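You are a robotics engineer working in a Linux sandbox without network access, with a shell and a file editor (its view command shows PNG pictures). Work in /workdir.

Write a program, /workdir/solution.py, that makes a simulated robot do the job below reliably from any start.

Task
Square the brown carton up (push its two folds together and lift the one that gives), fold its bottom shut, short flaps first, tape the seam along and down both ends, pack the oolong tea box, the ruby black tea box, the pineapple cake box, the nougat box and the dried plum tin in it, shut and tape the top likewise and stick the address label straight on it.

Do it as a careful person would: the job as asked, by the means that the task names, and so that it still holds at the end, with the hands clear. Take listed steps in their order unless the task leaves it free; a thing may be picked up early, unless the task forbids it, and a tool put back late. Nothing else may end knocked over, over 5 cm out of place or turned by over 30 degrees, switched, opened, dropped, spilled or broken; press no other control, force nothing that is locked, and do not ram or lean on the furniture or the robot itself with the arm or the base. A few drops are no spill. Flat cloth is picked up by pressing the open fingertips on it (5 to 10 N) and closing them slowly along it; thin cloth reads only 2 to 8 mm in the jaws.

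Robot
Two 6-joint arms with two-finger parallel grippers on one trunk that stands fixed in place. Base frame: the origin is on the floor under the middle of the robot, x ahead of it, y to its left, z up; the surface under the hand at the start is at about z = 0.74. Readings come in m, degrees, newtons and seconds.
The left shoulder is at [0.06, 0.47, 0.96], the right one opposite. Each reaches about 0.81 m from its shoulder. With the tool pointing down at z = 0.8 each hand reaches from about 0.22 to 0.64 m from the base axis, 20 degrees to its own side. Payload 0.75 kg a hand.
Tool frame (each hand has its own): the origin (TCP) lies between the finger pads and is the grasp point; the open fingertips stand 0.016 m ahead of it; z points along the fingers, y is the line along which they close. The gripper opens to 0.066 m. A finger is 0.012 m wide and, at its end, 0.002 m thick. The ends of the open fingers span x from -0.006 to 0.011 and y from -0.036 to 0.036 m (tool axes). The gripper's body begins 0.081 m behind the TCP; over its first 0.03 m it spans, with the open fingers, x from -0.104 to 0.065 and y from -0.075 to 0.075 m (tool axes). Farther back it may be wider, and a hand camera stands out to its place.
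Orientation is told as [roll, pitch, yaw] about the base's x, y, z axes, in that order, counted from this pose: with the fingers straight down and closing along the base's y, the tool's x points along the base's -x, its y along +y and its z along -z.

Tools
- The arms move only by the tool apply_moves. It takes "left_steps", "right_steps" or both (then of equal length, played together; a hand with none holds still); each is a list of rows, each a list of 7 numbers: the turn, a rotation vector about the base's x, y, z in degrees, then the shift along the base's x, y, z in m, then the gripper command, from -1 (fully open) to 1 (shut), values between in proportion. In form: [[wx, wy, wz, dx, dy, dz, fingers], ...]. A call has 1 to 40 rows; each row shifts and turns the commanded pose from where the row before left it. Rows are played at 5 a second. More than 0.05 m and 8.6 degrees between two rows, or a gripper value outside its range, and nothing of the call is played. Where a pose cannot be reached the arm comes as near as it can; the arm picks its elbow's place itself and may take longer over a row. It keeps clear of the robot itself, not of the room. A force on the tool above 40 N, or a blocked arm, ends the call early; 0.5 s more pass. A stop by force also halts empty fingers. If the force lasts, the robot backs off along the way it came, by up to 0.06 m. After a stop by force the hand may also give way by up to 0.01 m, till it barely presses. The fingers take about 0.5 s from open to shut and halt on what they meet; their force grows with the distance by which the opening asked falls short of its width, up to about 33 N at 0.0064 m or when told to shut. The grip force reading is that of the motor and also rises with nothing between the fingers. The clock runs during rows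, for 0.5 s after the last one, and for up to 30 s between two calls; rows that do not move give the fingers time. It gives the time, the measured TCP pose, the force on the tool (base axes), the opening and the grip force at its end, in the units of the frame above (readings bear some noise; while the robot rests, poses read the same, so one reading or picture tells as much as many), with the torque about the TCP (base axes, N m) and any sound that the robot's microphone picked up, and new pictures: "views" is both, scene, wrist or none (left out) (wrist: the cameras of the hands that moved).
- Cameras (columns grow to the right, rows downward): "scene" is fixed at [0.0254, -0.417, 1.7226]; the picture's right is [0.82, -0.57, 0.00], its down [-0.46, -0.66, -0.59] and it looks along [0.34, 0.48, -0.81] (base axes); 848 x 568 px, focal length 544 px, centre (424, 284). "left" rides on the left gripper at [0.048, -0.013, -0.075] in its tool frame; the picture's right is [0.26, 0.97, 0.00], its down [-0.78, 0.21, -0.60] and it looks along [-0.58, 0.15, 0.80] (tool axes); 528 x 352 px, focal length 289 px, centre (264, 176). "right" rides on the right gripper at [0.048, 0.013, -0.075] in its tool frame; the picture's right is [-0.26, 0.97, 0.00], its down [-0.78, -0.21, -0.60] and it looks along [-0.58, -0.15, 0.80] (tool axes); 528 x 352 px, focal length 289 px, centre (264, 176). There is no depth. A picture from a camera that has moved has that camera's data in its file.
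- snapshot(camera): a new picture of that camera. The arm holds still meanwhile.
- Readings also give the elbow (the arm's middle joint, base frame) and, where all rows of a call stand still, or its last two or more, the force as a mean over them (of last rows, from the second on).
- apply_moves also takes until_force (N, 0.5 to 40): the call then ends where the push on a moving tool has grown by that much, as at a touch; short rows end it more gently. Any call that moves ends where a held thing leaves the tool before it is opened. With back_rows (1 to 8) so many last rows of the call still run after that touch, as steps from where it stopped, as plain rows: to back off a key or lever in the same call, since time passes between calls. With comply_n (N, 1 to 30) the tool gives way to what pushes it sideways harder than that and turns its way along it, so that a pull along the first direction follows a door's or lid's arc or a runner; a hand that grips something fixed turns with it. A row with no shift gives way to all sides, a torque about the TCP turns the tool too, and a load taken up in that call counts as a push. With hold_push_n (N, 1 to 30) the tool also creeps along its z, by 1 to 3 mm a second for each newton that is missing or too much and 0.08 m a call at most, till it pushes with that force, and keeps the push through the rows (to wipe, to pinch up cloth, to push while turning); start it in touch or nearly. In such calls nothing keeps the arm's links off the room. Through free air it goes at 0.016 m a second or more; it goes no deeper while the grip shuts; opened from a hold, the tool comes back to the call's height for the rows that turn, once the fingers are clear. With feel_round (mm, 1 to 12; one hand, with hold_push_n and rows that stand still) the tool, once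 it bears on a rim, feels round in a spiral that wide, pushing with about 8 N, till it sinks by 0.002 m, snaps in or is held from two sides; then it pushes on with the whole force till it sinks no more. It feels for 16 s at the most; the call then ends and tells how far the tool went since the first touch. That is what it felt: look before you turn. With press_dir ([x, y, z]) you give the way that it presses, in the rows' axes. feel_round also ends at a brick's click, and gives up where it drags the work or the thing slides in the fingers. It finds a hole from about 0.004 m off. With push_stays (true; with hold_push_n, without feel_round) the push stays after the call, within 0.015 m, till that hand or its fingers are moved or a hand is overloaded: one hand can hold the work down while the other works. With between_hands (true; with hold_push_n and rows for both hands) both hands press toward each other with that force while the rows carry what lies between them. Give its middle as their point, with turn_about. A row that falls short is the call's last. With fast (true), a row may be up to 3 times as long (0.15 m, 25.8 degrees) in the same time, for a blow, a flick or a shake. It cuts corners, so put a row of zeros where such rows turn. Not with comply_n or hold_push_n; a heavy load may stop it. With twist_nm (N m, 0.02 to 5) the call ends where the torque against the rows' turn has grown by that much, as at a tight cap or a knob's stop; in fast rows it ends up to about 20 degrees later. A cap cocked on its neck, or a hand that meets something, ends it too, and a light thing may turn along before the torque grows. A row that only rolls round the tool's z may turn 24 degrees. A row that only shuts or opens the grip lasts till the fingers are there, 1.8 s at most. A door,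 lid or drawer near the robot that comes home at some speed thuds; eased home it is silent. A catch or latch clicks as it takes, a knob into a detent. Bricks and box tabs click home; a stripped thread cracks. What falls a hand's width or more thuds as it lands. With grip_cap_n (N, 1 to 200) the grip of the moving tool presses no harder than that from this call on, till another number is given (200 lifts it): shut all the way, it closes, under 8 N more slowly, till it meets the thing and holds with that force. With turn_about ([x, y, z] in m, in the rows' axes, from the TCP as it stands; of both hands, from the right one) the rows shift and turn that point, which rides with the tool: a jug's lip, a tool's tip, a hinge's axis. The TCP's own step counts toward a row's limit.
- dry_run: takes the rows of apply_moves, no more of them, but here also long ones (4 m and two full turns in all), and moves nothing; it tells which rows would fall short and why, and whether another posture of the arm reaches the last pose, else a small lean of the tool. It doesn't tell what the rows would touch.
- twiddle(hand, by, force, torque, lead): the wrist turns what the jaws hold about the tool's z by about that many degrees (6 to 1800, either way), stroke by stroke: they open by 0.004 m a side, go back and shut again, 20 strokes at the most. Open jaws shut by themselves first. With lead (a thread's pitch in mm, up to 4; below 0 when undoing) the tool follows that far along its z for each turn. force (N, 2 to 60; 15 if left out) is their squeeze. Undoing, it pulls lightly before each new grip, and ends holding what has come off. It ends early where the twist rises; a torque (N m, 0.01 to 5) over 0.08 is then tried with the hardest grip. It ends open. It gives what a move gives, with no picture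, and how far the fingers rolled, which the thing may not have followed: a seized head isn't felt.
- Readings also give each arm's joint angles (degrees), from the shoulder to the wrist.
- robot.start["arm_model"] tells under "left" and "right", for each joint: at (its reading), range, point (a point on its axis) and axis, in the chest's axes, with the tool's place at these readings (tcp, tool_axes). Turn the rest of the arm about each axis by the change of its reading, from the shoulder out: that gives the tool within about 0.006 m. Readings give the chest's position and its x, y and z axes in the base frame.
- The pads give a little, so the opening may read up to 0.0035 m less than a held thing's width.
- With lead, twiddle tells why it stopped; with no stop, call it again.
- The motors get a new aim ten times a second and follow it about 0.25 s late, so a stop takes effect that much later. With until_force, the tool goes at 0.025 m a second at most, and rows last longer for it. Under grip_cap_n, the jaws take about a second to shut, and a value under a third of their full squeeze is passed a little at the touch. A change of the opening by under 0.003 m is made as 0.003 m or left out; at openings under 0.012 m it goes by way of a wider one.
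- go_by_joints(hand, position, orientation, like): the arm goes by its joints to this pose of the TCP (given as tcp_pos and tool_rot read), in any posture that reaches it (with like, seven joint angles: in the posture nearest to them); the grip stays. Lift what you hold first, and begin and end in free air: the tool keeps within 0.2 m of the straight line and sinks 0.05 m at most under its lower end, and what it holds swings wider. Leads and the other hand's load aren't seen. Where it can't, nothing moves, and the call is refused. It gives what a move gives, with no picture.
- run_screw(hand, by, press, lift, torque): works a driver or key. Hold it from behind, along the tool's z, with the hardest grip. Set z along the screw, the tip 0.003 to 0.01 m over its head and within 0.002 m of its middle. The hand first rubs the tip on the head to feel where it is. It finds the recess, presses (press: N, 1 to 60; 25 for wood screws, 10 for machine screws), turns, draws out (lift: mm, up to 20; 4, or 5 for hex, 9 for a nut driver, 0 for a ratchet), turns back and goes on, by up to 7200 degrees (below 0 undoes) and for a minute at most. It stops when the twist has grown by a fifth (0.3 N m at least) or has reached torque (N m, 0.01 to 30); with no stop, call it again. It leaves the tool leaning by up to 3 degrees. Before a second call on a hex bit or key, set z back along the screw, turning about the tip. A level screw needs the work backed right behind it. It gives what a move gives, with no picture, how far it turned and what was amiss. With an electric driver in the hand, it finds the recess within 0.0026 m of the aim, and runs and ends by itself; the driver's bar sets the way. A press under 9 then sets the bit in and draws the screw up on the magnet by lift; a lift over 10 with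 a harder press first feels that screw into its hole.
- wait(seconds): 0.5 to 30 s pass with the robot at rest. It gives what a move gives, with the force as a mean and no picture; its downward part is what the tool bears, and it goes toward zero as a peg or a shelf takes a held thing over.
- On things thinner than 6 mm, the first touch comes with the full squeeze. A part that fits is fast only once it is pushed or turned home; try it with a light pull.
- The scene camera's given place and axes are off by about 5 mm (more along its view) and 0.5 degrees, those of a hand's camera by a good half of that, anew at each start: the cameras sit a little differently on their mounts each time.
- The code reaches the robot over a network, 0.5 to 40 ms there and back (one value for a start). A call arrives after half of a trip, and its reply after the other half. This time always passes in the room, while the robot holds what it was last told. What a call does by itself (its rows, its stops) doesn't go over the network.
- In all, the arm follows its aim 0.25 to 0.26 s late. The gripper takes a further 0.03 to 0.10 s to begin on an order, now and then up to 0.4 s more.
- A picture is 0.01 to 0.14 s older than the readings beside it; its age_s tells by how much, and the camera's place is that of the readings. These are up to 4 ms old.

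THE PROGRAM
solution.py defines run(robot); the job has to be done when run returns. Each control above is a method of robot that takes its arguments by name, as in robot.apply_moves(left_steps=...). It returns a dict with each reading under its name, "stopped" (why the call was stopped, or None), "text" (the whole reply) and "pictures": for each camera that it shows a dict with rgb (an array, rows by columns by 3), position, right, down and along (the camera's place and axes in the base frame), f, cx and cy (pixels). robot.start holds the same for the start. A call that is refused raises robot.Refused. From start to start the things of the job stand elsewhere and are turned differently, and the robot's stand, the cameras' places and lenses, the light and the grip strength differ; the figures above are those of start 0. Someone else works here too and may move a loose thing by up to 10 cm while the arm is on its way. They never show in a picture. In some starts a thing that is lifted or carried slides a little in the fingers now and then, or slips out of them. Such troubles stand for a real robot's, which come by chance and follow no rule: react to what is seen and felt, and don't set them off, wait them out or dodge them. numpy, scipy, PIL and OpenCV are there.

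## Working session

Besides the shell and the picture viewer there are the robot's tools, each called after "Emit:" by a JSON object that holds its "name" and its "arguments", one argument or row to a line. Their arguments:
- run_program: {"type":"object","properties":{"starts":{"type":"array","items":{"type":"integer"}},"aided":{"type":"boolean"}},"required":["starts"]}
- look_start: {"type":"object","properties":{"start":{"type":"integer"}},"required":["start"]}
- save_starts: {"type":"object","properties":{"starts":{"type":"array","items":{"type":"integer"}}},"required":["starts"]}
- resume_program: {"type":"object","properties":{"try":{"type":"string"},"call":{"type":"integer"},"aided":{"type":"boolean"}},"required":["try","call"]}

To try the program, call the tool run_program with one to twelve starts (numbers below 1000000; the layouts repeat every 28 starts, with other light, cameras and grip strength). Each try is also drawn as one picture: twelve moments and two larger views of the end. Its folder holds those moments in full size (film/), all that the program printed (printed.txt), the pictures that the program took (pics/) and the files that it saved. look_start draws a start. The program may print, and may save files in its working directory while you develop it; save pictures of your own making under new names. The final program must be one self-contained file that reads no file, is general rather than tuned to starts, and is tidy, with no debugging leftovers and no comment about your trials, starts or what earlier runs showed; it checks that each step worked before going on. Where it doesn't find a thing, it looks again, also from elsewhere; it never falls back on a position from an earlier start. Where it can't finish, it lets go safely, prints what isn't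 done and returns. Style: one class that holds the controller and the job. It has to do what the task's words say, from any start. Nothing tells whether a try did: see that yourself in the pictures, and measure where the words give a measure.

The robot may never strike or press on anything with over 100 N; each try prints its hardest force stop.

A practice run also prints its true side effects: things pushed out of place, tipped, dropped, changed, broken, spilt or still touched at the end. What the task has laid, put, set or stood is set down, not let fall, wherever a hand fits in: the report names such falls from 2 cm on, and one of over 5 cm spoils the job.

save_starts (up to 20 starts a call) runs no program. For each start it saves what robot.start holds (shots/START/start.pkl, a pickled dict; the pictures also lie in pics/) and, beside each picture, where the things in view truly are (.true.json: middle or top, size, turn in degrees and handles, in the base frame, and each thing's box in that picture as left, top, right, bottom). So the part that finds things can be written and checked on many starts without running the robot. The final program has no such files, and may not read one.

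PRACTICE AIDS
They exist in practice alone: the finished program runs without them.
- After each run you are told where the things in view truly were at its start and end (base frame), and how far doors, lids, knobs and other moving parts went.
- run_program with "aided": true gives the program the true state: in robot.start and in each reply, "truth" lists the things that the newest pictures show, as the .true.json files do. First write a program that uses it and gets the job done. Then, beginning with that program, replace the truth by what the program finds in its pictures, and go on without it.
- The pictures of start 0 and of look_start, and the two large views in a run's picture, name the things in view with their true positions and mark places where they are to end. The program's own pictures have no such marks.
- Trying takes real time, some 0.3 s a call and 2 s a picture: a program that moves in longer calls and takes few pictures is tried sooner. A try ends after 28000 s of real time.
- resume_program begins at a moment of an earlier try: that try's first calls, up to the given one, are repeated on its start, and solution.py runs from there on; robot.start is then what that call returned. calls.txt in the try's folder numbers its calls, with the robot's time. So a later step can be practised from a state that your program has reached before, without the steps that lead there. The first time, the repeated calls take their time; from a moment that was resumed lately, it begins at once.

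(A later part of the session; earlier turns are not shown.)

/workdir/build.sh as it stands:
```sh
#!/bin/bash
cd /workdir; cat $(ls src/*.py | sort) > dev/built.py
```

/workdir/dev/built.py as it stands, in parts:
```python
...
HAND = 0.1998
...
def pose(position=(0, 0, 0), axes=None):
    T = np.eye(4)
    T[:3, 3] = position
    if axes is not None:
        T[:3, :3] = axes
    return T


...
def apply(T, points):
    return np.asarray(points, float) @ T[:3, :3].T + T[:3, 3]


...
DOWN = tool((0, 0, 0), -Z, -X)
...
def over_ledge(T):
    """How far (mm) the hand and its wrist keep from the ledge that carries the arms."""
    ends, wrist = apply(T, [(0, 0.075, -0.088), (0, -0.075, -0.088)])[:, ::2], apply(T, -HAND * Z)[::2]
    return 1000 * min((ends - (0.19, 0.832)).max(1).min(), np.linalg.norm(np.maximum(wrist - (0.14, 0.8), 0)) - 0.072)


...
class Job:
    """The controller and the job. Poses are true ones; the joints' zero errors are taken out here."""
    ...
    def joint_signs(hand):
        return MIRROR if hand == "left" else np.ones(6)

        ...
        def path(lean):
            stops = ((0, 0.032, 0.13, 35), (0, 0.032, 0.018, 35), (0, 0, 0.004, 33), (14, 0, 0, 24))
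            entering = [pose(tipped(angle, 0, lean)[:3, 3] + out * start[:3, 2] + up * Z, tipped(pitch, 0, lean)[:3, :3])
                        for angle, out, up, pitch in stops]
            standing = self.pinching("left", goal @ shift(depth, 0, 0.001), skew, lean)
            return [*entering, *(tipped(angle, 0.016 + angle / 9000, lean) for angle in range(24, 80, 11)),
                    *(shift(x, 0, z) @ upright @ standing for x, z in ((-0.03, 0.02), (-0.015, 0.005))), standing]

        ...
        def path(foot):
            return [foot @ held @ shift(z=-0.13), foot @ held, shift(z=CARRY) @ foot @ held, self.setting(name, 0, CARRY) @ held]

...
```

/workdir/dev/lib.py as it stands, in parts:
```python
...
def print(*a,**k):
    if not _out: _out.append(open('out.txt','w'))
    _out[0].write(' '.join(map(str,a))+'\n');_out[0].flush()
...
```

```bash
cd /workdir && cat dev/dev.py | head -120; cat dev/simall.sh; cat dev/sim.py | head -200
```

```text
import sys,os,pickle,time
sys.path.insert(0,'/workdir/dev')
from built import *
from PIL import Image
np.set_printoptions(precision=4,suppress=True,linewidth=200)
_out=[]
def log(*a):
    if not _out: _out.append(open('out.txt','w'))
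    _out[0].write(' '.join(map(str,a))+'\n');_out[0].flush()
def I(a): return '('+','.join(str(int(round(x))) for x in a)+')'
FAKE=bool(os.environ.get('FAKE'))
GUN='red tape gun';GC=vec(-.1415,.0505,0);GH=vec(-.2346,.0323,0)
class Dev(Job):
    def __init__(s,robot,state=None):
        s.n=0;s.k=0;s.truth={};s.say=None;s.verbose=True
        super().__init__(robot)
        if state:
            d=pickle.load(open(state if state[0]=='/' else f'/workdir/runs/{state}.pkl','rb'));s.__dict__.update(d['job']);s.k=0;s.recs=[]
        s.lg=open('log.txt','w');s.note(robot.start)
    def note(s,r):
        if r.get('truth'): s.truth={**s.truth,**{t['name']:t for t in r['truth']}};s.fresh={t['name'] for t in r['truth']}
    def save(s,name):
        j={k:v for k,v in s.__dict__.items() if k not in('robot','lg','reading','told')}
        pickle.dump(dict(job=j,n=s.n,r={k:v for k,v in s.reading.items() if k!='pictures'},truth=s.truth),open(f'st_{name}.pkl','wb'));log('SAVED',name,'call',s.n)
    def call(s,name,**kw):
        r=super().call(name,**kw);s.n+=1;s.note(r)
        s.lg.write(f'--- {s.n} {name} { {k:v for k,v in kw.items() if "steps" not in k} }\n{r["text"]}\n');s.lg.flush()
        ex=[l for l in r['text'].split('\n') if 'stopped' in l or 'out of reach' in l or 'sound' in l or 'heard' in l]
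        if ex: log(f'  [{s.n}] !!',' | '.join(ex).replace("the force on the tool changed by as much as was asked; the commanded pose now lies on the row's line, as far along as the tool got",'TOUCH')[:220])
        return r
    def rec(s):
        for h in HANDS:
            q=s.joints(h)-s.zero[h];c=follow(h,q,[s.sent[h]])[0][0];T,ax,pt=links(h,q)
            s.__dict__.setdefault('recs',[]).append((h,q,c,np.cross(ax,T[:3,3]-pt)@s.reading[h+'_force']+ax@s.reading[h+'_wrist_torque']))
    def st(s,tag='',hands=HANDS):
        o=f'[{s.n}] {s.reading["time_s"]:.0f}s {tag} '
        for h in hands:
            d=difference(s.aim(h),s.where(h));o+=f"{h[0]}:{I(s.where(h)[:3,3]*1000)} "+(f"q{I(s.plan[h])} m{follow(h,s.plan[h],[s.aim(h)])[1]:.0f} " if FAKE else f"e{I(d[3:]*1000)} r{I(d[:3])} F{I(s.reading[h+'_force'])} w{s.width(h)*1000:.0f} ")
        log(o)
    def go(s,tag=None,**kw):
        r=s.move(**kw);s.rec()
        if tag is not None: s.st(tag,[h for h in HANDS if kw.get(h) is not None])
        return r
    def pic(s,cam,name=''):
        r=s.call('snapshot',camera=cam);p=r['pictures'][cam];s.k+=1;name=f'p{s.k:02d}_{name}_{cam}'
        Image.fromarray(p['rgb']).save(name+'.png')
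        pickle.dump(dict(pic=p,r={k:v for k,v in s.reading.items() if k!='pictures'},truth=r.get('truth'),zero=s.zero),open(name+'.pkl','wb'))
        return p
    def see(s,tag='',pic=False,cam='scene'):
        s.pic(cam) if pic else s.call('snapshot',camera=cam)
        if FAKE: return
        o='';old=s.__dict__.setdefault('told',{})
        for n,t in sorted(s.truth.items()):
            if n not in s.fresh or n==GUN or 'inside' in n: continue
            if 'now' in t:
                if abs(t['now']-old.get(n,90 if 'wall' in n else 0))>1.5: o+=f"{''.join(w[0] for w in n.replace('back','K').split()[2:])}={t['now']:.0f} ";old[n]=t['now']
            elif 'centre' in t:
                v=vec(*t['centre'],t['yaw']/1000,t.get('tilt',0)/1000)
                if n not in old and n!='brown carton': old[n]=v
                if np.abs(v-old.get(n,0)).max()>.0015: o+=f"{n.split()[-2] if 'box' in n else n.split()[-1]}{I(v*1000)} ";old[n]=v
        o+=s.gunsay() if getattr(s,'armed',0) else ''
        if o: log('     ',tag,o)
    def truebox(s):
        """frame at the table under the standing carton's middle; x toward its back wall"""
        t=s.truth['brown carton'];B=turn(Z,t['yaw']+90);c=vec(*t['centre'])+.0768*B[:3,0]
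        return shift(c[0],c[1],0)@B
    def gunpose(s,h='right'):
        t=s.truth[GUN];c=vec(*t['centre']);hd=vec(*t['handles'][0]);T=s.where(h)
        G0=(T@s.gin)[:3,:3] if getattr(s,'gin',None) is not None else np.column_stack([T[:3,2],T[:3,1],-T[:3,0]])
        vr=lambda w:Rotation.from_rotvec(w,degrees=True).as_matrix()
        def f(w):
            G=vr(w)@G0;e=wrap(np.degrees(np.arctan2(G[1,0],G[0,0]))-t['yaw'])
            return np.r_[(G@(GC-GH)-(c-hd))/.0005,(np.degrees(np.arccos(np.clip(G[2,2],-1,1)))-t['tilt'])/.4,e*np.hypot(G[0,0],G[1,0])/.4*(abs(G[2,0])<.9),w/8]
        G=vr(least_squares(f,np.zeros(3)).x)@G0;G=pose((c-G@GC+hd-G@GH)/2,G);s.gin=inverse(T)@G
        return G
    def gunsay(s):
        if FAKE or GUN not in s.fresh: return 'no gun'
        G=s.gunpose();Gi=s.gin;B=getattr(s,'B',np.eye(4));t=s.truth['brown carton']
        if abs(t.get('tilt',90)-90)<5: B=turn(Z,wrap(t['yaw']+90,180));B=shift(*(vec(*t['centre'])+.0768*B[:3,0]*(1 if getattr(s,'legs',1) else -1))[:2],0)@B
        L=inverse(B)@G
        return f"GUN {I(L[:3,3]*1000)} phi={np.degrees(np.arctan2(-L[2,0],L[1,0])):.0f} bank={np.degrees(np.arcsin(L[2,2])):.0f} skew={np.degrees(np.arcsin(-L[1,2])):.0f} | b={np.degrees(np.arctan2(-Gi[0,0],Gi[2,0])):.0f} p={np.degrees(np.arcsin(Gi[1,0])):.1f} in{I(Gi[:3,3]*1000)}"
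    def reach(s,h,goal,then=(),tag='reach'):
        qs,room=follow(h,s.plan[h],subdivide(s.aim(h),[goal,*then]))
        if room>5 and min(abs(q[4]) for q in qs[:len(subdivide(s.aim(h),[goal]))])>10: return s.go(tag,**{h:goal})
        q=max(postures(h,goal)[0],key=lambda q:follow(h,q,subdivide(goal,[goal,*then]))[1]);s.swing(h,q);s.st(tag+' by joints',[h])
def gunframe(p,phi):
    """gun pose in a carton frame for travel toward -y"""
    return pose(p,np.column_stack([vec(0,cos(phi),-sin(phi)),vec(0,sin(phi),cos(phi)),X]))

def upright(b):
    t=b.truth['brown carton inside'];return shift(*t['top'][:2],0)@turn(Z,wrap(t['yaw']+90,180))

def surveyed(robot):
    """Dev with calibration; runs the survey unless resumed right after it"""
    import glob
    if robot.start['time_s']<1:
        b=Dev(robot);views=b.survey();pickle.dump(dict(views=views,mount=b.mount,truth=b.truth),open('survey.pkl','wb'));b.save('surveyed')
    else:
        d=find(robot,'surveyed');b=Dev(robot,d+'/st_surveyed');views=pickle.load(open(f'/workdir/runs/{d}/survey.pkl','rb'))['views']
    if not FAKE: b.calibrate(views)
    return b
def find(robot,name='*'):
    import glob
    for f in sorted(glob.glob(f'/workdir/runs/*/st_{name}.pkl'),reverse=True):
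        r=pickle.load(open(f,'rb')).get('r')
        if r and abs(r['time_s']-robot.start['time_s'])<1.5 and all(np.allclose(r[h+'_tcp_pos'],robot.start[h+'_tcp_pos'],atol=5e-3) for h in HANDS):
            return f.split('/')[-2] if name!='*' else f[14:-4]
    raise Exception('no saved state')
#!/bin/bash
cd /workdir; ./build.sh; L=($@); n=$((${#L[@]}/2))
python3 dev/sim.py ${L[@]:0:$n} > /tmp/a.txt & python3 dev/sim.py ${L[@]:$n} > /tmp/b.txt; wait
cat /tmp/a.txt /tmp/b.txt | sed -E 's/open_out:[0-9]+lgoods\([3-7],rail\) //g; s/dict_values//; s/[a-z_]+:[0-9]+[lr](gun|goods|feeder)\([4-8],cam\) //g' | cut -c1-700
"""kinematic stand-in over all layouts: python3 dev/sim.py [layout indices]"""
import sys,os
os.environ['FAKE']='1';sys.path.insert(0,'/workdir/dev');sys.path.insert(0,'/workdir')
os.makedirs('/tmp/fk',exist_ok=True);os.chdir('/tmp/fk')
from run import *
import run as R
for n in('FRICTION','FRICTION_PER_NM','SAG_PER_NM'): setattr(built,n,np.zeros(6))
START=pickle.load(open('/workdir/shots/0/start.pkl','rb'));MOUNT=pickle.load(open('/workdir/runs/059_start0/survey.pkl','rb'))['mount']
import json
def layout(n):
    d={}
    for f in glob.glob(f'/workdir/shots/{n}/pics/*.true.json'):
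        j=json.load(open(f))
        for t in (j if isinstance(j,list) else j.get('things',j.get('truth',[]))):
            if 'yaw' in t and 'centre' in t: d[t['name']]=vec(*t['centre'][:2],t['yaw'])
    d.setdefault('brown carton',vec(.47,.205,-90));c=d['brown carton'];return (round(c[0]/.05-.4)*.05+.02,c[1],n%2,d)
LAY=[layout(n) for n in range(28)]
def caps(h,T,q,op):
    a=lambda *p:apply(T,p);_,_,pts=links(h,q);s=-SIDE[h]
    return [('rail',a(0,-.058,-.088),a(0,.058,-.088),.022),('stalk',a(0,0,-.09),a(-.095,0,-.09),.011),('cam',a(.05,.013*s,-.09),a(.06,.013*s,-.11),.03),
            ('body',a(0,0,-.11),a(0,0,-.2),.036),('fore',pts[3],pts[2],.036),*[('finger',a(0,k*(op/2+.003),.01),a(0,k*(op/2+.012),-.07),.008) for k in(-1,1)]]
TT=np.linspace(0,1,14)[:,None]
def cloud(cs): return np.concatenate([a+TT*(b-a) for _,a,b,_ in cs]),np.repeat([c[3] for c in cs],len(TT)),np.repeat([c[0] for c in cs],len(TT))
class Sim:
    class Refused(Exception): pass
    def __init__(s,cx,cy,v,d):
        s.d=d;s.stick=''
        s.cx,s.cy,s.v=cx,cy,v;s.start={k:x for k,x in START.items() if k!='pictures'};s.notes=[];s.worst={};s.t=0;s.job=None;s.calls=0
    def bind(s,job):
        s.job=job;s.q={h:job.plan[h].copy() for h in HANDS};s.T={h:job.sent[h].copy() for h in HANDS}
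    def out(s):
        r=dict(s.start,text='heard: rip, rip',stopped=None,time_s=s.t);s.calls+=1
        st=[];f=sys._getframe()
        while f: st.append(f.f_code.co_name);f=f.f_back
        held=.019 if any('gun' in n for n in st) or s.job.load['right']=='tape gun' else .051 if any('pack' in n for n in st) else .0005 if any('label' in n for n in st) else .003
        for h in HANDS:
            r[h+'_tcp_pos']=s.T[h][:3,3];r[h+'_tool_rot']=Rotation.from_matrix(s.T[h][:3,:3]@DOWN[:3,:3].T).as_euler('xyz',degrees=True)
            r[h+'_joint angles']=np.insert(s.q[h]*Job.joint_signs(h),2,0);r[h+'_gripper_width']=max(s.job.opening[h],held)
        return r
    def check(s,h,room):
        f=sys._getframe(2)
        while f.f_code.co_name in('call','play','move','travel','settle','jaws','swing','glide','looks','locate','through','approach','descend','roll','hover') : f=f.f_back
        if f.f_code.co_name not in('survey',): room=min(room,abs(s.q[h][4])-2)
        w=s.T[h][:3,3]-HAND*s.T[h][:3,2]
        k=f'{f.f_code.co_name}:{f.f_lineno}{h[0]}'
        if 'stick' in k and h=='right' and s.job.load[h]: s.stick=I(s.q[h])
        if room<4 and room<s.worst.get(k,(99,))[0]: s.worst[k]=(round(room),I(s.q[h]))
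        (p,r,n),(p2,r2,n2)=[cloud(caps(g,s.T[g],s.q[g],s.job.opening[g])) for g in(h,HANDS[h=='left'])]
        D=np.linalg.norm(p[:,None]-p2,axis=2)-r[:,None]-r2;i,j=np.unravel_index(D.argmin(),D.shape)
        if D[i,j]<.014 and D[i,j]*1000<s.worst.get(k+'X',(99,))[0]: s.worst[k+'X']=(round(D[i,j]*1000),str(n[i]),str(n2[j]))
        stack=[x.name for x in traceback.extract_stack()]
        for name,B,half in s.obstacles():
            if name=='feeder' and h=='right' and s.job.load['right']=='tape gun':
                pl=getattr(s,'pl',0);Gp=apply(s.T[h]@s.job.in_hand(play=-PLAY),np.c_[np.linspace(0,-.13,14),np.zeros(14),np.zeros(14)])
                Dg=np.linalg.norm(np.maximum(np.abs(apply(inverse(B),Gp))-half-(.02,0,0),0),axis=1).min()-.012
                if Dg<.02 and Dg*1000<s.worst.get(k+'GF',(99,))[0] and 'gun' not in k: s.worst[k+'GF']=(round(Dg*1000),I(Gp[0]*1000))
            if name=='gun' and s.job.load['right']=='tape gun': continue
            if name=='gun' and any(x in stack for x in('take_gun','put_gun_back','tack','strip','push_box','tape_right_end','hover')): continue
            if name=='goods' and ('pack' in stack or getattr(s,'packed',0)): s.packed=1;continue
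            D=np.linalg.norm(np.maximum(np.abs(apply(inverse(B),p))-half,0),axis=1)-r;i=D.argmin()
            if name=='feeder' and 'take_label' in stack and n[i]=='finger': continue
            if D[i]<.008 and D[i]*1000<s.worst.get(k+name,(99,))[0]: s.worst[k+name]=(round(D[i]*1000),str(n[i]))
        d=over_ledge(s.T[h])
        if d<6 and d<s.worst.get(k+'P',(99,))[0]: s.worst[k+'P']=(round(d),I(s.T[h][:3,3]*1000))
    def obstacles(s):
        if not hasattr(s,'obs'):
            d=s.d;s.obs=[]
            if 'red tape gun' in d:
                G=placed(*d['red tape gun'],.769);s.obs+=[('gun',G@shift(.039,.01),(.05,.05,.029)),('gun',G@shift(-.085,-.018),(.065,.011,.014)),('gun',G@shift(.11,-.035),(.04,.028,.029))]
            if 'address label' in d: s.obs+=[('feeder',placed(*d['address label'],.777)@shift(0,.027),(.06,.059,.038))]
            s.obs+=[('goods',placed(*d[n],.766),(GOODS[n][1][1]/2,GOODS[n][1][0]/2,.019)) for n in GOODS if n in d]
            s.obs+=[('table',shift(s.cx+.3,0,.72),(.51,1,.02))]*0
        return s.obs
    def apply_moves(s,**k):
        for h in HANDS:
            for w in k.get(h+'_steps') or []:
                s.T[h]=advanced(s.T[h],np.array(w[:6]));qs,room=follow(h,s.q[h],[s.T[h]]);s.q[h]=qs[0];s.check(h,room)
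        s.t+=.5+.2*len(k.get('left_steps') or k['right_steps']);return s.out()
    def go_by_joints(s,hand,position,orientation,like):
        s.T[hand]=pose(position,Rotation.from_euler('xyz',orientation,degrees=True).as_matrix()@DOWN[:3,:3]);s.q[hand]=np.delete(like,2)*Job.joint_signs(hand);s.t+=4
        s.check(hand,follow(hand,s.q[hand],[s.T[hand]])[1]);return s.out()
    def wait(s,seconds): s.t+=seconds;return s.out()
    def snapshot(s,**k): return s.out()
    def answer(s,job,name,guess):
        cx,cy,v=s.cx,s.cy,s.v;by=sys._getframe(2).f_code.co_name
        if name=='carton' and by=='get_ready': return cx,cy,0
        if 'in the hand' in name: return guess
        if by=='see_lying_carton' and guess[3]>35: return (*guess[:3],float(os.environ.get('SK',37)))
        if 'edge' in name: return [cx-.21]
        if name=='tape gun' and 'red tape gun' in s.d: g=s.d['red tape gun'];return (*apply(placed(*g),(-.083,-.018,0))[:2],g[2],0)
        if name=='label' and sys._getframe(3).f_code.co_name in('take_label','approach') and 'address label' in s.d: return s.d['address label']+(0,0,90)
        if name in GOODS and name in s.d: return s.d[name]+(0,0,90)
        if name=='carton' and sys._getframe(3).f_code.co_name=='overbend' and 'OB' in os.environ:
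            s.ob=getattr(s,'ob',0)+1;return (*guess[:3],(76,100,90)[s.ob-1],*guess[4:])
        if name=='tape gun': return (cx+(-.015,.03)[v]-.083,cy-(.35,.40)[v]-(.02,.032)[v],(2,10)[v],0)
        if name=='label' and sys._getframe(3).f_code.co_name=='take_label': return (cx+(-.035,.04)[v]-.026,cy-.54,(15,-13)[v])
        if name in built.__dict__.get('GOODS',{}):
            B=placed(cx+(-.03,.01)[v],cy+(.23,.28)[v],(15,-19)[v]);o=dict(zip(built.GOODS,((.1,.047),(.1,-.047),(-.015,.047),(-.015,-.047),(-.112,0))))[name]
            return (*apply(B,(*o,0))[:2],yaw_of(B))
        return guess
if __name__=='__main__':
    import solution
    Rig.calibrate=lambda s,v:s.mount.update(MOUNT);Rig.save=lambda s,n:None;Rig.see=lambda *a,**k:None
    init=Rig.__init__
    def new(s,robot,state=None): init(s,robot,state);robot.bind(s)
    Rig.__init__=new
    for i in map(int,sys.argv[1:]) if sys.argv[1:] else range(len(LAY)):
        r=Sim(*LAY[i]);msgs=[];R.log=lambda *a:msgs.append(' '.join(map(str,a)));solution.run(r)
        print(i,I(vec(*LAY[i][:2])*1000),getattr(r.job,'lean',0).values(),getattr(r.job,'slant',0),'%.0fs'%r.t,r.calls,'calls',r.stick,' '.join(f'{k}{v}'.replace("'","").replace(' ','') for k,v in r.worst.items()),[m for m in msgs if 'FAIL' in m or m.startswith('#')],len(r.notes),'swings',r.notes if 'SW' in os.environ else '')
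```

```bash
cd /workdir && for s in 24 9; do echo == $s; awk '/SAVED closed2/{f=1} f' runs/096_start$s/out.txt | cut -c1-220 | head -70; done
```

```text
== 24
SAVED closed2 call 734
   fit96 white n2 (395,-382,15) q0.31 sd(2,1,1)
   fit97 white n2 (362,-390,15) q0.77 sd(0,0,1)
[740] 961s approach r:(281,-356,832) e(-1,-5,4) r(0,-1,-1) F(-2,-3,3) w30 
  [742] !! right hand out of reach, approached as far as the arm can: row 1 (row 1: the arm would meet the robot's body; short by 0.005 m and 1.0 degrees)
   fit98 white n2 (363,-393,14) q0.66 sd(1,1,1)
   fit99 white n2 (363,-393,14) q0.65 sd(1,1,1)
  [746] !! right hand out of reach, approached as far as the arm can: row 1 (row 1: the arm would meet the robot's body; short by 0.011 m and 1.0 degrees)
[746] 964s take_label r:(283,-350,828) e(0,0,0) r(0,0,0) F(-2,-3,4) w30 
# trying again: the right hand is out of reach
#   line [1574, 1557, 1509, 654, 683]
[749] 966s withdraw l:(298,248,1019) e(1,-3,-1) r(1,0,0) F(1,-1,-3) w66 
  swing left (-43,-25,123,0,53,16)
  [752] !! right hand out of reach, approached as far as the arm can: row 1 (row 1: the arm would meet the robot's body; short by 0.004 m and 1.0 degrees)
[752] 967s withdraw r:(283,-349,828) e(0,0,0) r(0,0,0) F(0,-2,2) w30 
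  swing right (70,8,133,-58,80,71)
   fit100 white n2 (395,-382,15) q0.30 sd(1,1,1)
   fit101 white n2 (362,-391,15) q0.72 sd(0,0,1)
[760] 979s approach r:(283,-349,830) e(0,2,2) r(0,0,0) F(-1,-2,3) w30 
  [763] !! right hand out of reach, approached as far as the arm can: row 1 (row 1: the arm would meet the robot's body; short by 0.01 m and 1.0 degrees)
   fit102 white n2 (364,-393,14) q0.59 sd(1,1,1)
   fit103 white n2 (364,-393,14) q0.59 sd(1,1,1)
[767] 983s take_label r:(309,-371,818) e(2,8,0) r(1,0,1) F(1,2,2) w30 
[771] 988s take_label r:(307,-379,876) e(0,0,-2) r(0,0,0) F(3,3,-4) w0 
       label(350,-389,848,-78,31) 
[773] 989s take_label r:(308,-376,944) e(1,3,-4) r(0,0,0) F(0,0,-3) w0 
       label(353,-386,917,-78,29) 
   fit104 card n2 (395,38,3,89,84,91,84,86) q0.62 sd(1,1,0,1,3,4,3,3)
       label(352,-385,917,-79,32) 
   fit105 card n2 (395,38,3,89,84,91,84,86) q0.62 sd(1,1,0,1,3,4,3,3)
[780] 997s stick_label r:(356,-5,906) e(11,0,-12) r(-1,2,0) F(1,2,2) w0 
       label(370,42,876,3,30) 
[784] 1002s stick_label r:(347,-16,862) e(1,2,9) r(1,-1,1) F(-2,-5,4) w0 
       label(365,36,854,4,11) 
[786] 1007s stick_label l:(367,76,866) e(2,-3,13) r(-1,-1,0) F(-2,5,15) w0 
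       label(366,36,854,4,9) 
[789] 1011s stick_label r:(312,-36,876) e(0,0,4) r(1,0,0) F(2,4,-5) w12 
       label(365,36,850,4,0) 
[791] 1013s stick_label r:(289,-53,966) e(1,-3,-2) r(0,0,0) F(1,4,-2) w12 
  swing right (26,20,110,73,52,-116)
[794] 1020s stick_label r:(399,-91,807) e(-2,1,1) r(0,0,0) F(-4,-2,3) w66 
[796] 1025s stick_label l:(372,-6,883) e(-1,0,-1) r(0,0,0) F(-1,0,-3) w0 
       label(376,28,845,6,0) carton(479,35,792,-87,90) 
[798] 1031s stick_label l:(371,-6,883) e(-2,-1,-1) r(0,0,0) F(0,0,-4) w28 
       label(378,29,845,6,0) carton(481,36,792,-87,90) 
  [800] !! stopped in row 19 (left hand): the force on the tool passed its limit at 43 N (the readings are from after the stop); the commanded pose is now the measured one
[800] 1036s stick_label l:(380,70,865) e(0,0,0) r(0,0,0) F(3,-4,4) w56 
       label(396,14,845,9,0) carton(498,25,792,-84,90) 
# trying again: stopped in row 19 (left hand): the force on the tool passed its limit at 43 N (the readings are from after the stop); the commanded pose is now the measured one
#   line [1574, 1558, 1542, 654, 683]
[803] 1039s withdraw l:(379,69,1030) e(-1,-1,10) r(0,-1,-1) F(0,0,-2) w56 
  swing left (-43,9,89,-28,54,54)
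[806] 1043s withdraw r:(415,-149,1019) e(13,-16,-1) r(-1,-2,-1) F(0,0,-3) w66 
  swing right (26,7,101,61,59,-96)
   fit106 white n2 (387,-386,12) q0.06 sd(17,78,6)
   fit107 white n2 (386,-386,12) q0.06 sd(16,79,8)
   fit108 white n2 (386,-386,14) q0.07 sd(47,194,5)
   fit109 white n2 (386,-386,14) q0.07 sd(47,194,5)
   fit110 white n4 (388,-396,15) q0.16 sd(0,1,1)
   fit111 white n4 (388,-396,15) q0.16 sd(0,1,1)
   fit112 white n4 (388,-396,15) q0.16 sd(0,1,1)
   fit113 white n4 (388,-396,15) q0.16 sd(0,1,1)
   fit114 white n4 (0,0,14) q0.15 sd(0,0,1)
   fit115 white n4 (0,0,99) q0.41 sd(0,0,2)
  swing right (41,17,132,-26,-43,-77)
[818] 1056s approach r:(383,-111,832) e(-1,1,3) r(0,0,0) F(-2,-2,3) w30 
   fit116 white n2 (417,-25,99) q0.22 sd(1,2,2)
   fit117 white n2 (417,-25,99) q0.22 sd(1,2,2)
   fit118 white n2 (417,-25,99) q0.22 sd(1,2,2)
   fit119 white n2 (417,-25,99) q0.22 sd(1,2,2)
== 9
SAVED closed2 call 809
   fit147 white n2 (494,-395,9) q0.29 sd(1,1,1)
   fit148 white n2 (522,-390,10) q0.53 sd(1,0,1)
[815] 1057s approach r:(434,-361,832) e(0,-2,2) r(0,-1,-1) F(-2,-2,3) w30 
   fit149 white n2 (522,-390,10) q0.60 sd(1,1,1)
   fit150 white n2 (522,-390,10) q0.60 sd(1,1,1)
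[820] 1060s take_label r:(463,-377,818) e(0,-2,0) r(0,-1,0) F(-3,-1,3) w30 
[825] 1065s take_label r:(461,-374,878) e(-1,0,0) r(1,0,0) F(3,3,-4) w0 
       label(517,-394,848,-83,32) 
[827] 1066s take_label r:(462,-374,948) e(0,1,0) r(1,0,0) F(-2,0,-5) w0 
       label(519,-393,919,-83,29) 
   fit151 card n2 (402,40,2,89,84,90,85,85) q0.71 sd(0,1,0,1,2,4,2,3)
       label(519,-392,919,-83,32) 
   fit152 card n2 (402,40,1,89,84,90,85,85) q0.71 sd(0,1,0,1,2,4,2,3)
  swing right (60,16,117,14,-25,-101)
  swing right (5,-25,115,0,90,5)
  swing right (60,16,117,14,-25,-101)
# trying again: it found no way there; nothing moved
#   line [1574, 1558, 1529, 738, 715, 591]
       label(305,-454,994,179,91) 
[836] 1075s withdraw l:(271,199,1161) e(-2,-1,0) r(0,0,0) F(-3,3,-4) w66 
  swing left (-52,-9,78,0,99,14)
[839] 1077s withdraw r:(287,-449,1077) e(0,2,-1) r(0,0,1) F(-4,0,-2) w0 
       label(305,-453,1013,179,90) 
  swing right (5,-28,111,0,94,5)
   fit153 card n2 (402,40,2,89,84,90,84,85) q0.75 sd(0,1,0,0,2,4,2,3)
       label(302,-453,1028,179,91) 
   fit154 card n2 (402,40,2,89,84,90,84,85) q0.74 sd(0,1,0,0,2,4,2,3)
  swing right (60,16,117,14,-25,-100)
  swing right (5,-25,115,0,90,5)
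  swing right (60,16,117,14,-25,-100)
# trying again: it found no way there; nothing moved
#   line [1574, 1558, 1529, 738, 715, 591]
       label(305,-453,994,179,90) 
[849] 1084s withdraw l:(271,197,1161) e(-1,-1,-1) r(0,0,0) F(-2,4,-4) w66 
  swing left (-52,-9,77,0,99,14)
[852] 1086s withdraw r:(286,-448,1077) e(0,2,0) r(0,0,0) F(-2,0,-4) w0 
       label(304,-453,1014,179,90) 
  swing right (5,-28,111,0,94,5)
   fit155 card n2 (402,40,2,89,85,91,84,84) q0.71 sd(0,1,0,1,2,4,2,3)
       label(302,-453,1028,179,91) 
   fit156 card n2 (402,40,2,89,85,91,84,84) q0.71 sd(0,1,0,1,2,4,2,3)
  swing right (60,16,117,14,-25,-101)
  swing right (5,-25,115,0,90,5)
  swing right (60,16,117,14,-25,-101)
# trying again: it found no way there; nothing moved
#   line [1574, 1558, 1529, 738, 715, 591]
       label(305,-453,995,179,90) 
[862] 1094s withdraw l:(273,197,1162) e(0,-1,0) r(0,0,0) F(-2,3,-4) w66 
       label(305,-453,993,179,90) 
  swing left (-52,-9,77,0,99,14)
[865] 1095s withdraw r:(286,-448,1077) e(-1,3,0) r(0,0,1) F(-3,0,-2) w0 
       label(304,-452,1013,180,90) 
  swing right (5,-28,111,0,94,5)
   fit157 card n2 (402,40,2,89,85,91,84,85) q0.74 sd(0,1,0,1,2,4,2,3)
       label(302,-453,1027,179,91) 
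   fit158 card n2 (402,40,2,89,85,91,84,85) q0.74 sd(0,1,0,1,2,4,2,3)
  swing right (60,16,117,14,-25,-101)
  swing right (5,-25,115,0,90,5)
  swing right (60,16,117,14,-25,-101)
FAILED labelled Trouble('it found no way there; nothing moved') line [1574, 1558, 1529, 738, 715, 591]
       label(305,-453,994,179,90) 
```

```bash
cd /workdir && grep -h "swing" runs/096_start*/out.txt | awk -F'[(,)]' '$6<0' | sort | uniq -c | sort -k4 | head -60; for s in 1 2 3 5 15 16 27; do echo == $s; awk '/SAVED closed2/{f=1} f' runs/096_start$s/out.txt | cut -c1-160 | grep -E "swing|trying|take_label|stick_label l|label\(" | head -22; done
```

```text
      1   swing left (-19,1,140,70,-38,100)
      1   swing left (-21,-2,144,65,-36,103)
      1   swing left (-22,3,137,71,-37,99)
      1   swing left (-22,4,137,68,-36,100)
      1   swing left (-23,2,138,66,-36,101)
      1   swing left (-23,2,138,67,-36,101)
      1   swing left (-23,3,137,69,-36,100)
      1   swing left (-23,3,138,69,-37,100)
      1   swing left (-24,1,139,65,-35,102)
      1   swing left (-25,0,142,63,-35,103)
      1   swing left (-28,5,135,63,-33,101)
      1   swing left (-40,0,135,45,-30,29)
      1   swing left (-41,9,122,46,-26,26)
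      1   swing left (-48,4,129,30,-25,38)
      1   swing left (-63,23,100,-12,-12,72)
      1   swing right (28,15,118,-103,-49,61)
      1   swing right (37,-11,136,-50,-27,-51)
      1   swing right (38,3,137,-37,-25,-117)
      1   swing right (41,17,132,-25,-43,-77)
      1   swing right (41,17,132,-26,-43,-77)
      1   swing right (41,7,131,-35,-23,-117)
      1   swing right (42,6,133,-32,-23,-119)
      1   swing right (43,5,134,-26,-22,-123)
      1   swing right (43,6,134,-29,-23,-121)
      1   swing right (44,5,134,-23,-22,-126)
      1   swing right (44,5,135,-26,-22,-124)
      1   swing right (45,3,137,-24,-23,-125)
      1   swing right (45,5,135,-22,-22,-126)
      1   swing right (46,7,132,-22,-21,-126)
      1   swing right (46,7,132,-26,-21,-123)
      2   swing right (50,16,118,-51,-37,-47)
      2   swing right (51,19,113,-51,-35,-45)
      4   swing right (60,13,120,-4,-26,-84)
      2   swing right (60,13,121,-5,-26,-84)
      2   swing right (60,14,120,-4,-26,-84)
      2   swing right (60,16,117,14,-25,-100)
      6   swing right (60,16,117,14,-25,-101)
      2   swing right (63,15,117,6,-25,-92)
      2   swing right (63,15,117,7,-25,-93)
      4   swing right (63,15,118,6,-25,-92)
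== 1
[735] 975s take_label r:(388,-435,817) e(-1,-2,-2) r(0,0,-1) F(-2,-1,1) w30 
[740] 980s take_label r:(388,-435,880) e(0,-1,2) r(0,0,0) F(1,2,-6) w0 
       label(437,-444,852,-77,31) 
[742] 982s take_label r:(389,-435,950) e(0,-1,2) r(0,0,0) F(0,0,-5) w0 
       label(439,-444,924,-77,28) 
       label(438,-442,923,-77,32) 
       label(339,43,896,1,32) 
       label(344,40,853,1,8) 
[754] 999s stick_label l:(345,78,864) e(3,-5,12) r(-2,-1,0) F(-2,5,19) w0 
       label(344,41,853,1,4) carton(446,43,792,-88,90) 
       label(344,40,850,1,0) 
  swing right (28,16,116,76,49,-118)
[764] 1019s stick_label l:(347,-4,880) e(-1,-2,-5) r(0,0,0) F(0,1,-3) w0 
       label(350,35,845,2,0) carton(452,40,792,-87,90) 
[766] 1025s stick_label l:(346,-5,880) e(-2,-3,-5) r(0,0,0) F(0,1,-2) w28 
       label(352,36,845,3,0) 
[768] 1031s stick_label l:(345,-4,878) e(-2,-2,-6) r(0,0,0) F(-1,0,-4) w56 
== 2
[729] 935s take_label r:(379,-384,819) e(1,0,1) r(0,0,0) F(-3,-2,3) w30 
[732] 939s take_label r:(378,-387,879) e(0,-3,1) r(-1,0,0) F(3,3,-4) w0 
       label(429,-396,851,-77,31) 
[734] 940s take_label r:(378,-386,950) e(0,-2,2) r(0,0,0) F(-2,0,-3) w0 
       label(430,-395,923,-76,28) 
       label(429,-394,923,-76,31) 
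       label(351,45,890,1,32) 
       label(352,42,853,2,6) carton(454,41,792,-88,90) 
[746] 958s stick_label l:(352,76,862) e(1,-4,10) r(-1,0,0) F(-2,4,12) w0 
       label(352,43,852,2,0) 
       label(352,43,850,2,0) 
  swing right (27,17,115,76,49,-118)
[756] 977s stick_label l:(355,-7,885) e(-1,-3,1) r(0,0,0) F(0,1,-3) w0 
       label(358,34,845,2,0) carton(461,34,792,-88,90) 
[758] 983s stick_label l:(355,-7,886) e(-1,-2,1) r(0,0,0) F(0,-1,-3) w28 
[760] 989s stick_label l:(355,-7,887) e(-1,-2,2) r(0,0,0) F(0,0,-2) w56 
       label(367,35,845,2,0) carton(470,34,792,-88,90) 
== 3
[859] 1086s take_label r:(360,-391,816) e(2,2,-2) r(0,0,0) F(-2,-1,3) w30 
[864] 1091s take_label r:(357,-394,878) e(-1,-2,0) r(0,0,0) F(2,4,-5) w0 
       label(409,-429,848,-105,32) 
[866] 1092s take_label r:(356,-396,948) e(-2,-4,0) r(0,0,0) F(0,-1,-3) w0 
       label(408,-432,921,-105,29) 
       label(408,-431,919,-105,32) 
  swing right (51,15,119,130,37,132)
  swing right (5,-25,115,0,90,5)
  swing right (51,15,119,130,37,132)
       label(332,48,887,0,32) 
       label(344,43,852,0,9) 
[880] 1116s stick_label l:(335,73,867) e(3,-5,14) r(-2,-1,0) F(-1,6,19) w0 
       label(344,44,849,0,9) 
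  swing right (28,15,118,-103,-49,61)
[890] 1136s stick_label l:(338,-8,881) e(0,-2,-3) r(0,0,0) F(0,0,-3) w0 
       label(349,31,845,3,0) carton(449,30,792,-88,90) 
[892] 1142s stick_label l:(341,-8,882) e(2,-2,-2) r(0,0,0) F(0,0,-3) w28 
       label(352,31,845,3,0) carton(452,30,792,-88,90) 
[894] 1148s stick_label l:(340,-8,882) e(2,-2,-3) r(0,0,0) F(0,0,-3) w56 
       label(354,31,845,3,0) 
  swing right (46,6,67,6,100,-54)
== 5
[752] 970s take_label r:(412,-392,817) e(2,0,-1) r(0,0,0) F(-2,-1,3) w30 
[756] 975s take_label r:(411,-391,876) e(0,2,-2) r(0,0,0) F(2,2,-5) w0 
       label(459,-420,847,-105,31) 
[758] 976s take_label r:(412,-389,946) e(1,3,-2) r(0,0,0) F(-1,-1,-4) w0 
       label(460,-419,919,-106,29) 
       label(459,-417,918,-106,32) 
  swing right (50,16,118,-51,-37,-47)
  swing right (5,-25,115,0,90,5)
  swing right (50,16,118,-51,-37,-47)
       label(338,46,888,1,32) 
       label(345,42,853,2,10) 
[771] 997s stick_label l:(346,73,864) e(3,-7,11) r(-1,0,0) F(-1,5,17) w0 
       label(346,43,854,3,5) 
       label(346,42,847,3,5) 
[781] 1013s stick_label l:(347,-9,880) e(-1,-4,-4) r(0,0,0) F(0,0,-2) w0 
       label(354,36,845,4,0) carton(456,37,792,-87,90) 
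[783] 1019s stick_label l:(346,-7,880) e(-2,-2,-4) r(0,0,-1) F(-1,0,-3) w28 
[785] 1025s stick_label l:(346,-9,882) e(-3,-3,-3) r(0,0,0) F(0,0,-4) w56 
       label(358,37,845,4,0) carton(460,38,792,-87,90) 
  swing right (45,7,65,6,101,-54)
== 15
[751] 962s take_label r:(324,-449,818) e(0,-1,-1) r(0,0,0) F(-1,-1,2) w30 
[754] 966s take_label r:(323,-451,879) e(-1,-3,0) r(0,0,0) F(2,2,-4) w0 
       label(375,-478,850,-101,31) 
[756] 967s take_label r:(323,-452,949) e(-1,-4,0) r(0,0,-1) F(-1,-1,-4) w0 
       label(375,-479,921,-101,29) 
       label(375,-478,921,-101,32) 
  swing right (60,13,121,-5,-26,-84)
  swing right (5,-25,115,0,90,5)
  swing right (60,13,121,-5,-26,-84)
# trying again: it found no way there; nothing moved
       label(300,-449,994,-180,91) 
  swing left (-54,-13,82,0,99,15)
       label(300,-451,1013,-179,90) 
  swing right (5,-28,111,0,94,5)
       label(297,-451,1026,-179,90) 
  swing right (60,13,120,-4,-26,-84)
  swing right (5,-25,115,0,90,5)
  swing right (60,13,120,-4,-26,-84)
# trying again: it found no way there; nothing moved
       label(300,-451,994,-179,90) 
       label(300,-451,992,-179,90) 
  swing left (-54,-13,82,0,99,15)
== 16
[772] 1023s take_label r:(317,-291,822) e(-1,2,3) r(0,-1,-1) F(1,2,0) w30 
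[776] 1028s take_label r:(318,-294,878) e(0,-1,0) r(0,1,0) F(0,4,-4) w0 
       label(355,-328,848,-106,32) 
[778] 1030s take_label r:(319,-289,949) e(2,4,0) r(0,0,0) F(0,-1,-3) w0 
       label(358,-325,920,-106,30) 
       label(358,-323,920,-106,32) 
  swing right (63,15,118,6,-25,-92)
  swing right (5,-25,115,0,90,5)
  swing right (63,15,118,6,-25,-92)
# trying again: it found no way there; nothing moved
       label(293,-452,995,180,90) 
  swing left (-54,-16,85,0,99,15)
       label(290,-450,1014,180,90) 
  swing right (5,-28,111,0,94,5)
       label(287,-451,1029,180,90) 
  swing right (63,15,117,7,-25,-93)
  swing right (5,-25,115,0,90,5)
  swing right (63,15,117,7,-25,-93)
# trying again: it found no way there; nothing moved
       label(290,-451,995,180,90) 
  swing left (-54,-16,85,0,99,15)
       label(291,-451,1014,180,90) 
== 27
[716] 945s take_label r:(424,-296,818) e(0,1,0) r(0,0,0) F(-2,-2,2) w30 
[719] 949s take_label r:(423,-298,877) e(-1,-1,-1) r(0,0,-1) F(3,2,-4) w0 
       label(471,-325,848,-102,31) 
[721] 950s take_label r:(421,-298,947) e(-3,-1,-1) r(0,0,0) F(1,-1,-3) w0 
       label(471,-326,918,-102,30) 
       label(470,-325,918,-103,32) 
  swing right (51,19,113,129,35,135)
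  swing right (5,-25,115,0,90,5)
  swing right (51,19,113,129,35,135)
# trying again: it found no way there; nothing moved
       label(281,-449,992,180,90) 
  swing left (-53,-15,83,0,99,14)
       label(280,-447,1011,180,90) 
  swing right (5,-28,111,0,94,5)
       label(278,-447,1024,180,91) 
  swing right (51,19,113,129,35,135)
  swing right (5,-25,115,0,90,5)
  swing right (51,19,113,129,35,135)
# trying again: it found no way there; nothing moved
       label(279,-447,992,180,90) 
  swing left (-53,-15,83,0,99,14)
       label(279,-447,1012,-180,90) 
```

```bash
cd /workdir && grep -h -B1 -A12 "meet the robot's body" runs/096_start24/log.txt | grep -E "^---|right_tcp|right_tool|right_joint|meet" | head -30; grep -l "meet the robot's body" runs/09*/log.txt; grep -h "would meet" runs/09[3-6]*/log.txt | sed -E 's/.*(the arm would meet[^;]*).*/\1/' | sort | uniq -c
```

```text
right hand out of reach, approached as far as the arm can: row 1 (row 1: the arm would meet the robot's body; short by 0.005 m and 1.0 degrees)
--- 743 apply_moves {}
right hand out of reach, approached as far as the arm can: row 1 (row 1: the arm would meet the robot's body; short by 0.011 m and 1.0 degrees)
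--- 747 snapshot {'camera': 'scene'}
--- 748 snapshot {'camera': 'scene'}
--- 749 apply_moves {}
right hand out of reach, approached as far as the arm can: row 1 (row 1: the arm would meet the robot's body; short by 0.004 m and 1.0 degrees)
--- 753 snapshot {'camera': 'scene'}
--- 754 go_by_joints {'hand': 'right', 'position': [0.29583166090101254, -0.32470129926924063, 0.9318807940939726], 'orientation': [-60.90785961714847, -18.143943755805854, 34.962539034658], 'like': [69.50824852490865, 8.280662488049554, 0.0, 132.89821763940543, -57.69772607230106, 80.3683024270686, 70.7711760139298]}
right hand out of reach, approached as far as the arm can: row 1 (row 1: the arm would meet the robot's body; short by 0.01 m and 1.0 degrees)
--- 764 apply_moves {}
runs/091_start1/log.txt
runs/091_start16/log.txt
runs/096_start16/log.txt
runs/096_start24/log.txt
      6 the arm would meet the robot's body
```

```bash
cd /workdir && cat > /tmp/t1.py <<'E'
import sys,re,glob;sys.path.insert(0,'/workdir/dev')
from built import *
np.set_printoptions(precision=3,suppress=True,linewidth=200)
for f in ['runs/091_start1','runs/091_start16','runs/096_start16','runs/096_start24']:
    t=open(f+'/log.txt').read().split('--- ')
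    for b in t:
        if "meet the robot's body" in b:
            h=re.search(r'(left|right) hand out of reach',b).group(1)
            g=lambda k:np.array(eval(re.search(h+'_'+k+r': (\[.*?\])',b).group(1)))
            try:
                T=pose(g('tcp_pos'),Rotation.from_euler('xyz',g('tool_rot'),degrees=True).as_matrix()@DOWN[:3,:3]);q=np.delete(g('joint angles'),2)*Job.joint_signs(h)
            except Exception as e: print(b[:600]);break
            print(f,b[:4],h,q,'tcp',T[:3,3],'wrist',apply(T,-HAND*Z),'rail',apply(T,[(0,.075,-.088),(0,-.075,-.088)]).ravel(),'cam',apply(T,(.05,0,-.09)),'stalk',apply(T,(-.104,0,-.09)),'ledge',round(over_ledge(T)),re.search(r'short by [^)]*',b).group(0))
E
python3 /tmp/t1.py
```

```text
runs/091_start1 69 a left [-77.8  28.6 123.7 126.3  54.1 -79.4] tcp [0.288 0.033 0.87 ] wrist [0.131 0.142 0.929] rail [0.246 0.082 0.966 0.192 0.08  0.826] cam [0.242 0.124 0.887] stalk [ 0.165 -0.005  0.919] ledge 2 short by 0.008 m and 0.0 degrees
runs/091_start16 65 a left [-78.   20.8 139.  124.8  59.4 -84. ] tcp [0.28  0.115 0.876] wrist [0.115 0.21  0.938] rail [0.234 0.158 0.973 0.18  0.155 0.834] cam [0.227 0.202 0.895] stalk [0.16  0.066 0.924] ledge 2 short by 0.014 m and 0.0 degrees
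runs/096_start16 767  right [ 74.9  36.8 119.7 -59.6  85.7  70. ] tcp [ 0.294 -0.263  0.836] wrist [ 0.15  -0.135  0.89 ] rail [ 0.216 -0.192  0.787  0.245 -0.221  0.932] cam [ 0.196 -0.243  0.859] stalk [ 0.299 -0.128  0.862] ledge 18 short by 0.004 m and 0.0 degrees
runs/096_start16 769  right [ 74.9  37.1 119.7 -59.9  85.4  70.3] tcp [ 0.294 -0.263  0.834] wrist [ 0.15  -0.135  0.888] rail [ 0.217 -0.192  0.785  0.245 -0.221  0.93 ] cam [ 0.196 -0.242  0.857] stalk [ 0.299 -0.128  0.86 ] ledge 16 short by 0.004 m and 1.0 degrees
runs/096_start24 742  right [ 67.6  33.9 133.7 -54.9  82.8  74.4] tcp [ 0.277 -0.369  0.834] wrist [ 0.167 -0.21   0.883] rail [ 0.213 -0.288  0.783  0.244 -0.311  0.928] cam [ 0.187 -0.327  0.86 ] stalk [ 0.312 -0.237  0.847] ledge 15 short by 0.005 m and 1.0 degrees
runs/096_start24 746  right [ 67.9  34.  132.8 -54.8  82.6  73.3] tcp [ 0.278 -0.364  0.832] wrist [ 0.167 -0.205  0.883] rail [ 0.212 -0.282  0.782  0.246 -0.306  0.927] cam [ 0.188 -0.322  0.86 ] stalk [ 0.312 -0.231  0.845] ledge 16 short by 0.011 m and 1.0 degrees
runs/096_start24 752  right [ 67.9  34.1 132.6 -54.8  82.5  73.3] tcp [ 0.278 -0.363  0.832] wrist [ 0.168 -0.205  0.883] rail [ 0.213 -0.281  0.782  0.246 -0.305  0.927] cam [ 0.188 -0.321  0.86 ] stalk [ 0.312 -0.23   0.845] ledge 16 short by 0.004 m and 1.0 degrees
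runs/096_start24 763  right [ 68.   33.9 132.7 -54.8  82.6  73.1] tcp [ 0.278 -0.363  0.833] wrist [ 0.167 -0.205  0.884] rail [ 0.212 -0.281  0.783  0.246 -0.305  0.927] cam [ 0.188 -0.321  0.86 ] stalk [ 0.311 -0.23   0.846] ledge 16 short by 0.01 m and 1.0 degrees
```

```bash
cd /workdir && cat >> /tmp/t1.py <<'E'
E
sed -i "s/print(f,b\[:4\].*/C=apply(T,block((-.022,.022),(-.075,.075),(-.075,-.1)));C=C[np.argsort(C[:,2])[:4]];print(f,b[:4],C[:,::2].ravel(),'cam',apply(T,block((.065,),(-.02,.04),(-.08,-.12)))[:,::2].ravel())/" /tmp/t1.py; python3 /tmp/t1.py; grep -n "ledge" dev/*.py | head
```

```text
runs/091_start1 69 a [0.213 0.818 0.193 0.825 0.191 0.827 0.171 0.835] cam [0.251 0.862 0.219 0.874 0.272 0.918 0.241 0.93 ]
runs/091_start16 65 a [0.2   0.825 0.18  0.833 0.181 0.834 0.161 0.841] cam [0.235 0.87  0.202 0.882 0.257 0.926 0.224 0.938]
runs/096_start16 767  [0.211 0.783 0.24  0.784 0.193 0.79  0.222 0.791] cam [0.197 0.875 0.168 0.886 0.185 0.818 0.156 0.828]
runs/096_start16 769  [0.211 0.781 0.241 0.782 0.193 0.788 0.223 0.789] cam [0.197 0.873 0.168 0.884 0.186 0.816 0.157 0.826]
runs/096_start24 742  [0.238 0.778 0.202 0.782 0.224 0.784 0.188 0.788] cam [0.185 0.878 0.163 0.888 0.172 0.82  0.15  0.83 ]
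runs/096_start24 746  [0.237 0.777 0.202 0.781 0.223 0.784 0.188 0.788] cam [0.186 0.878 0.164 0.888 0.173 0.82  0.15  0.83 ]
runs/096_start24 752  [0.237 0.777 0.202 0.781 0.224 0.783 0.188 0.787] cam [0.186 0.878 0.164 0.888 0.173 0.82  0.151 0.83 ]
runs/096_start24 763  [0.237 0.778 0.202 0.782 0.223 0.784 0.188 0.788] cam [0.186 0.878 0.164 0.889 0.173 0.821 0.15  0.831]
dev/built.py:222:def over_ledge(T):
dev/built.py:223:    """How far (mm) the hand and its wrist keep from the ledge that carries the arms."""
dev/built.py:229:    """The least room along a path from the angles q. A straight wrist and the ledge count as limits, too."""
dev/built.py:232:    return min(room, np.abs(np.array(angles)[:, 4]).min() - 6, *map(over_ledge, path))
dev/sim.py:63:        d=over_ledge(s.T[h])
```

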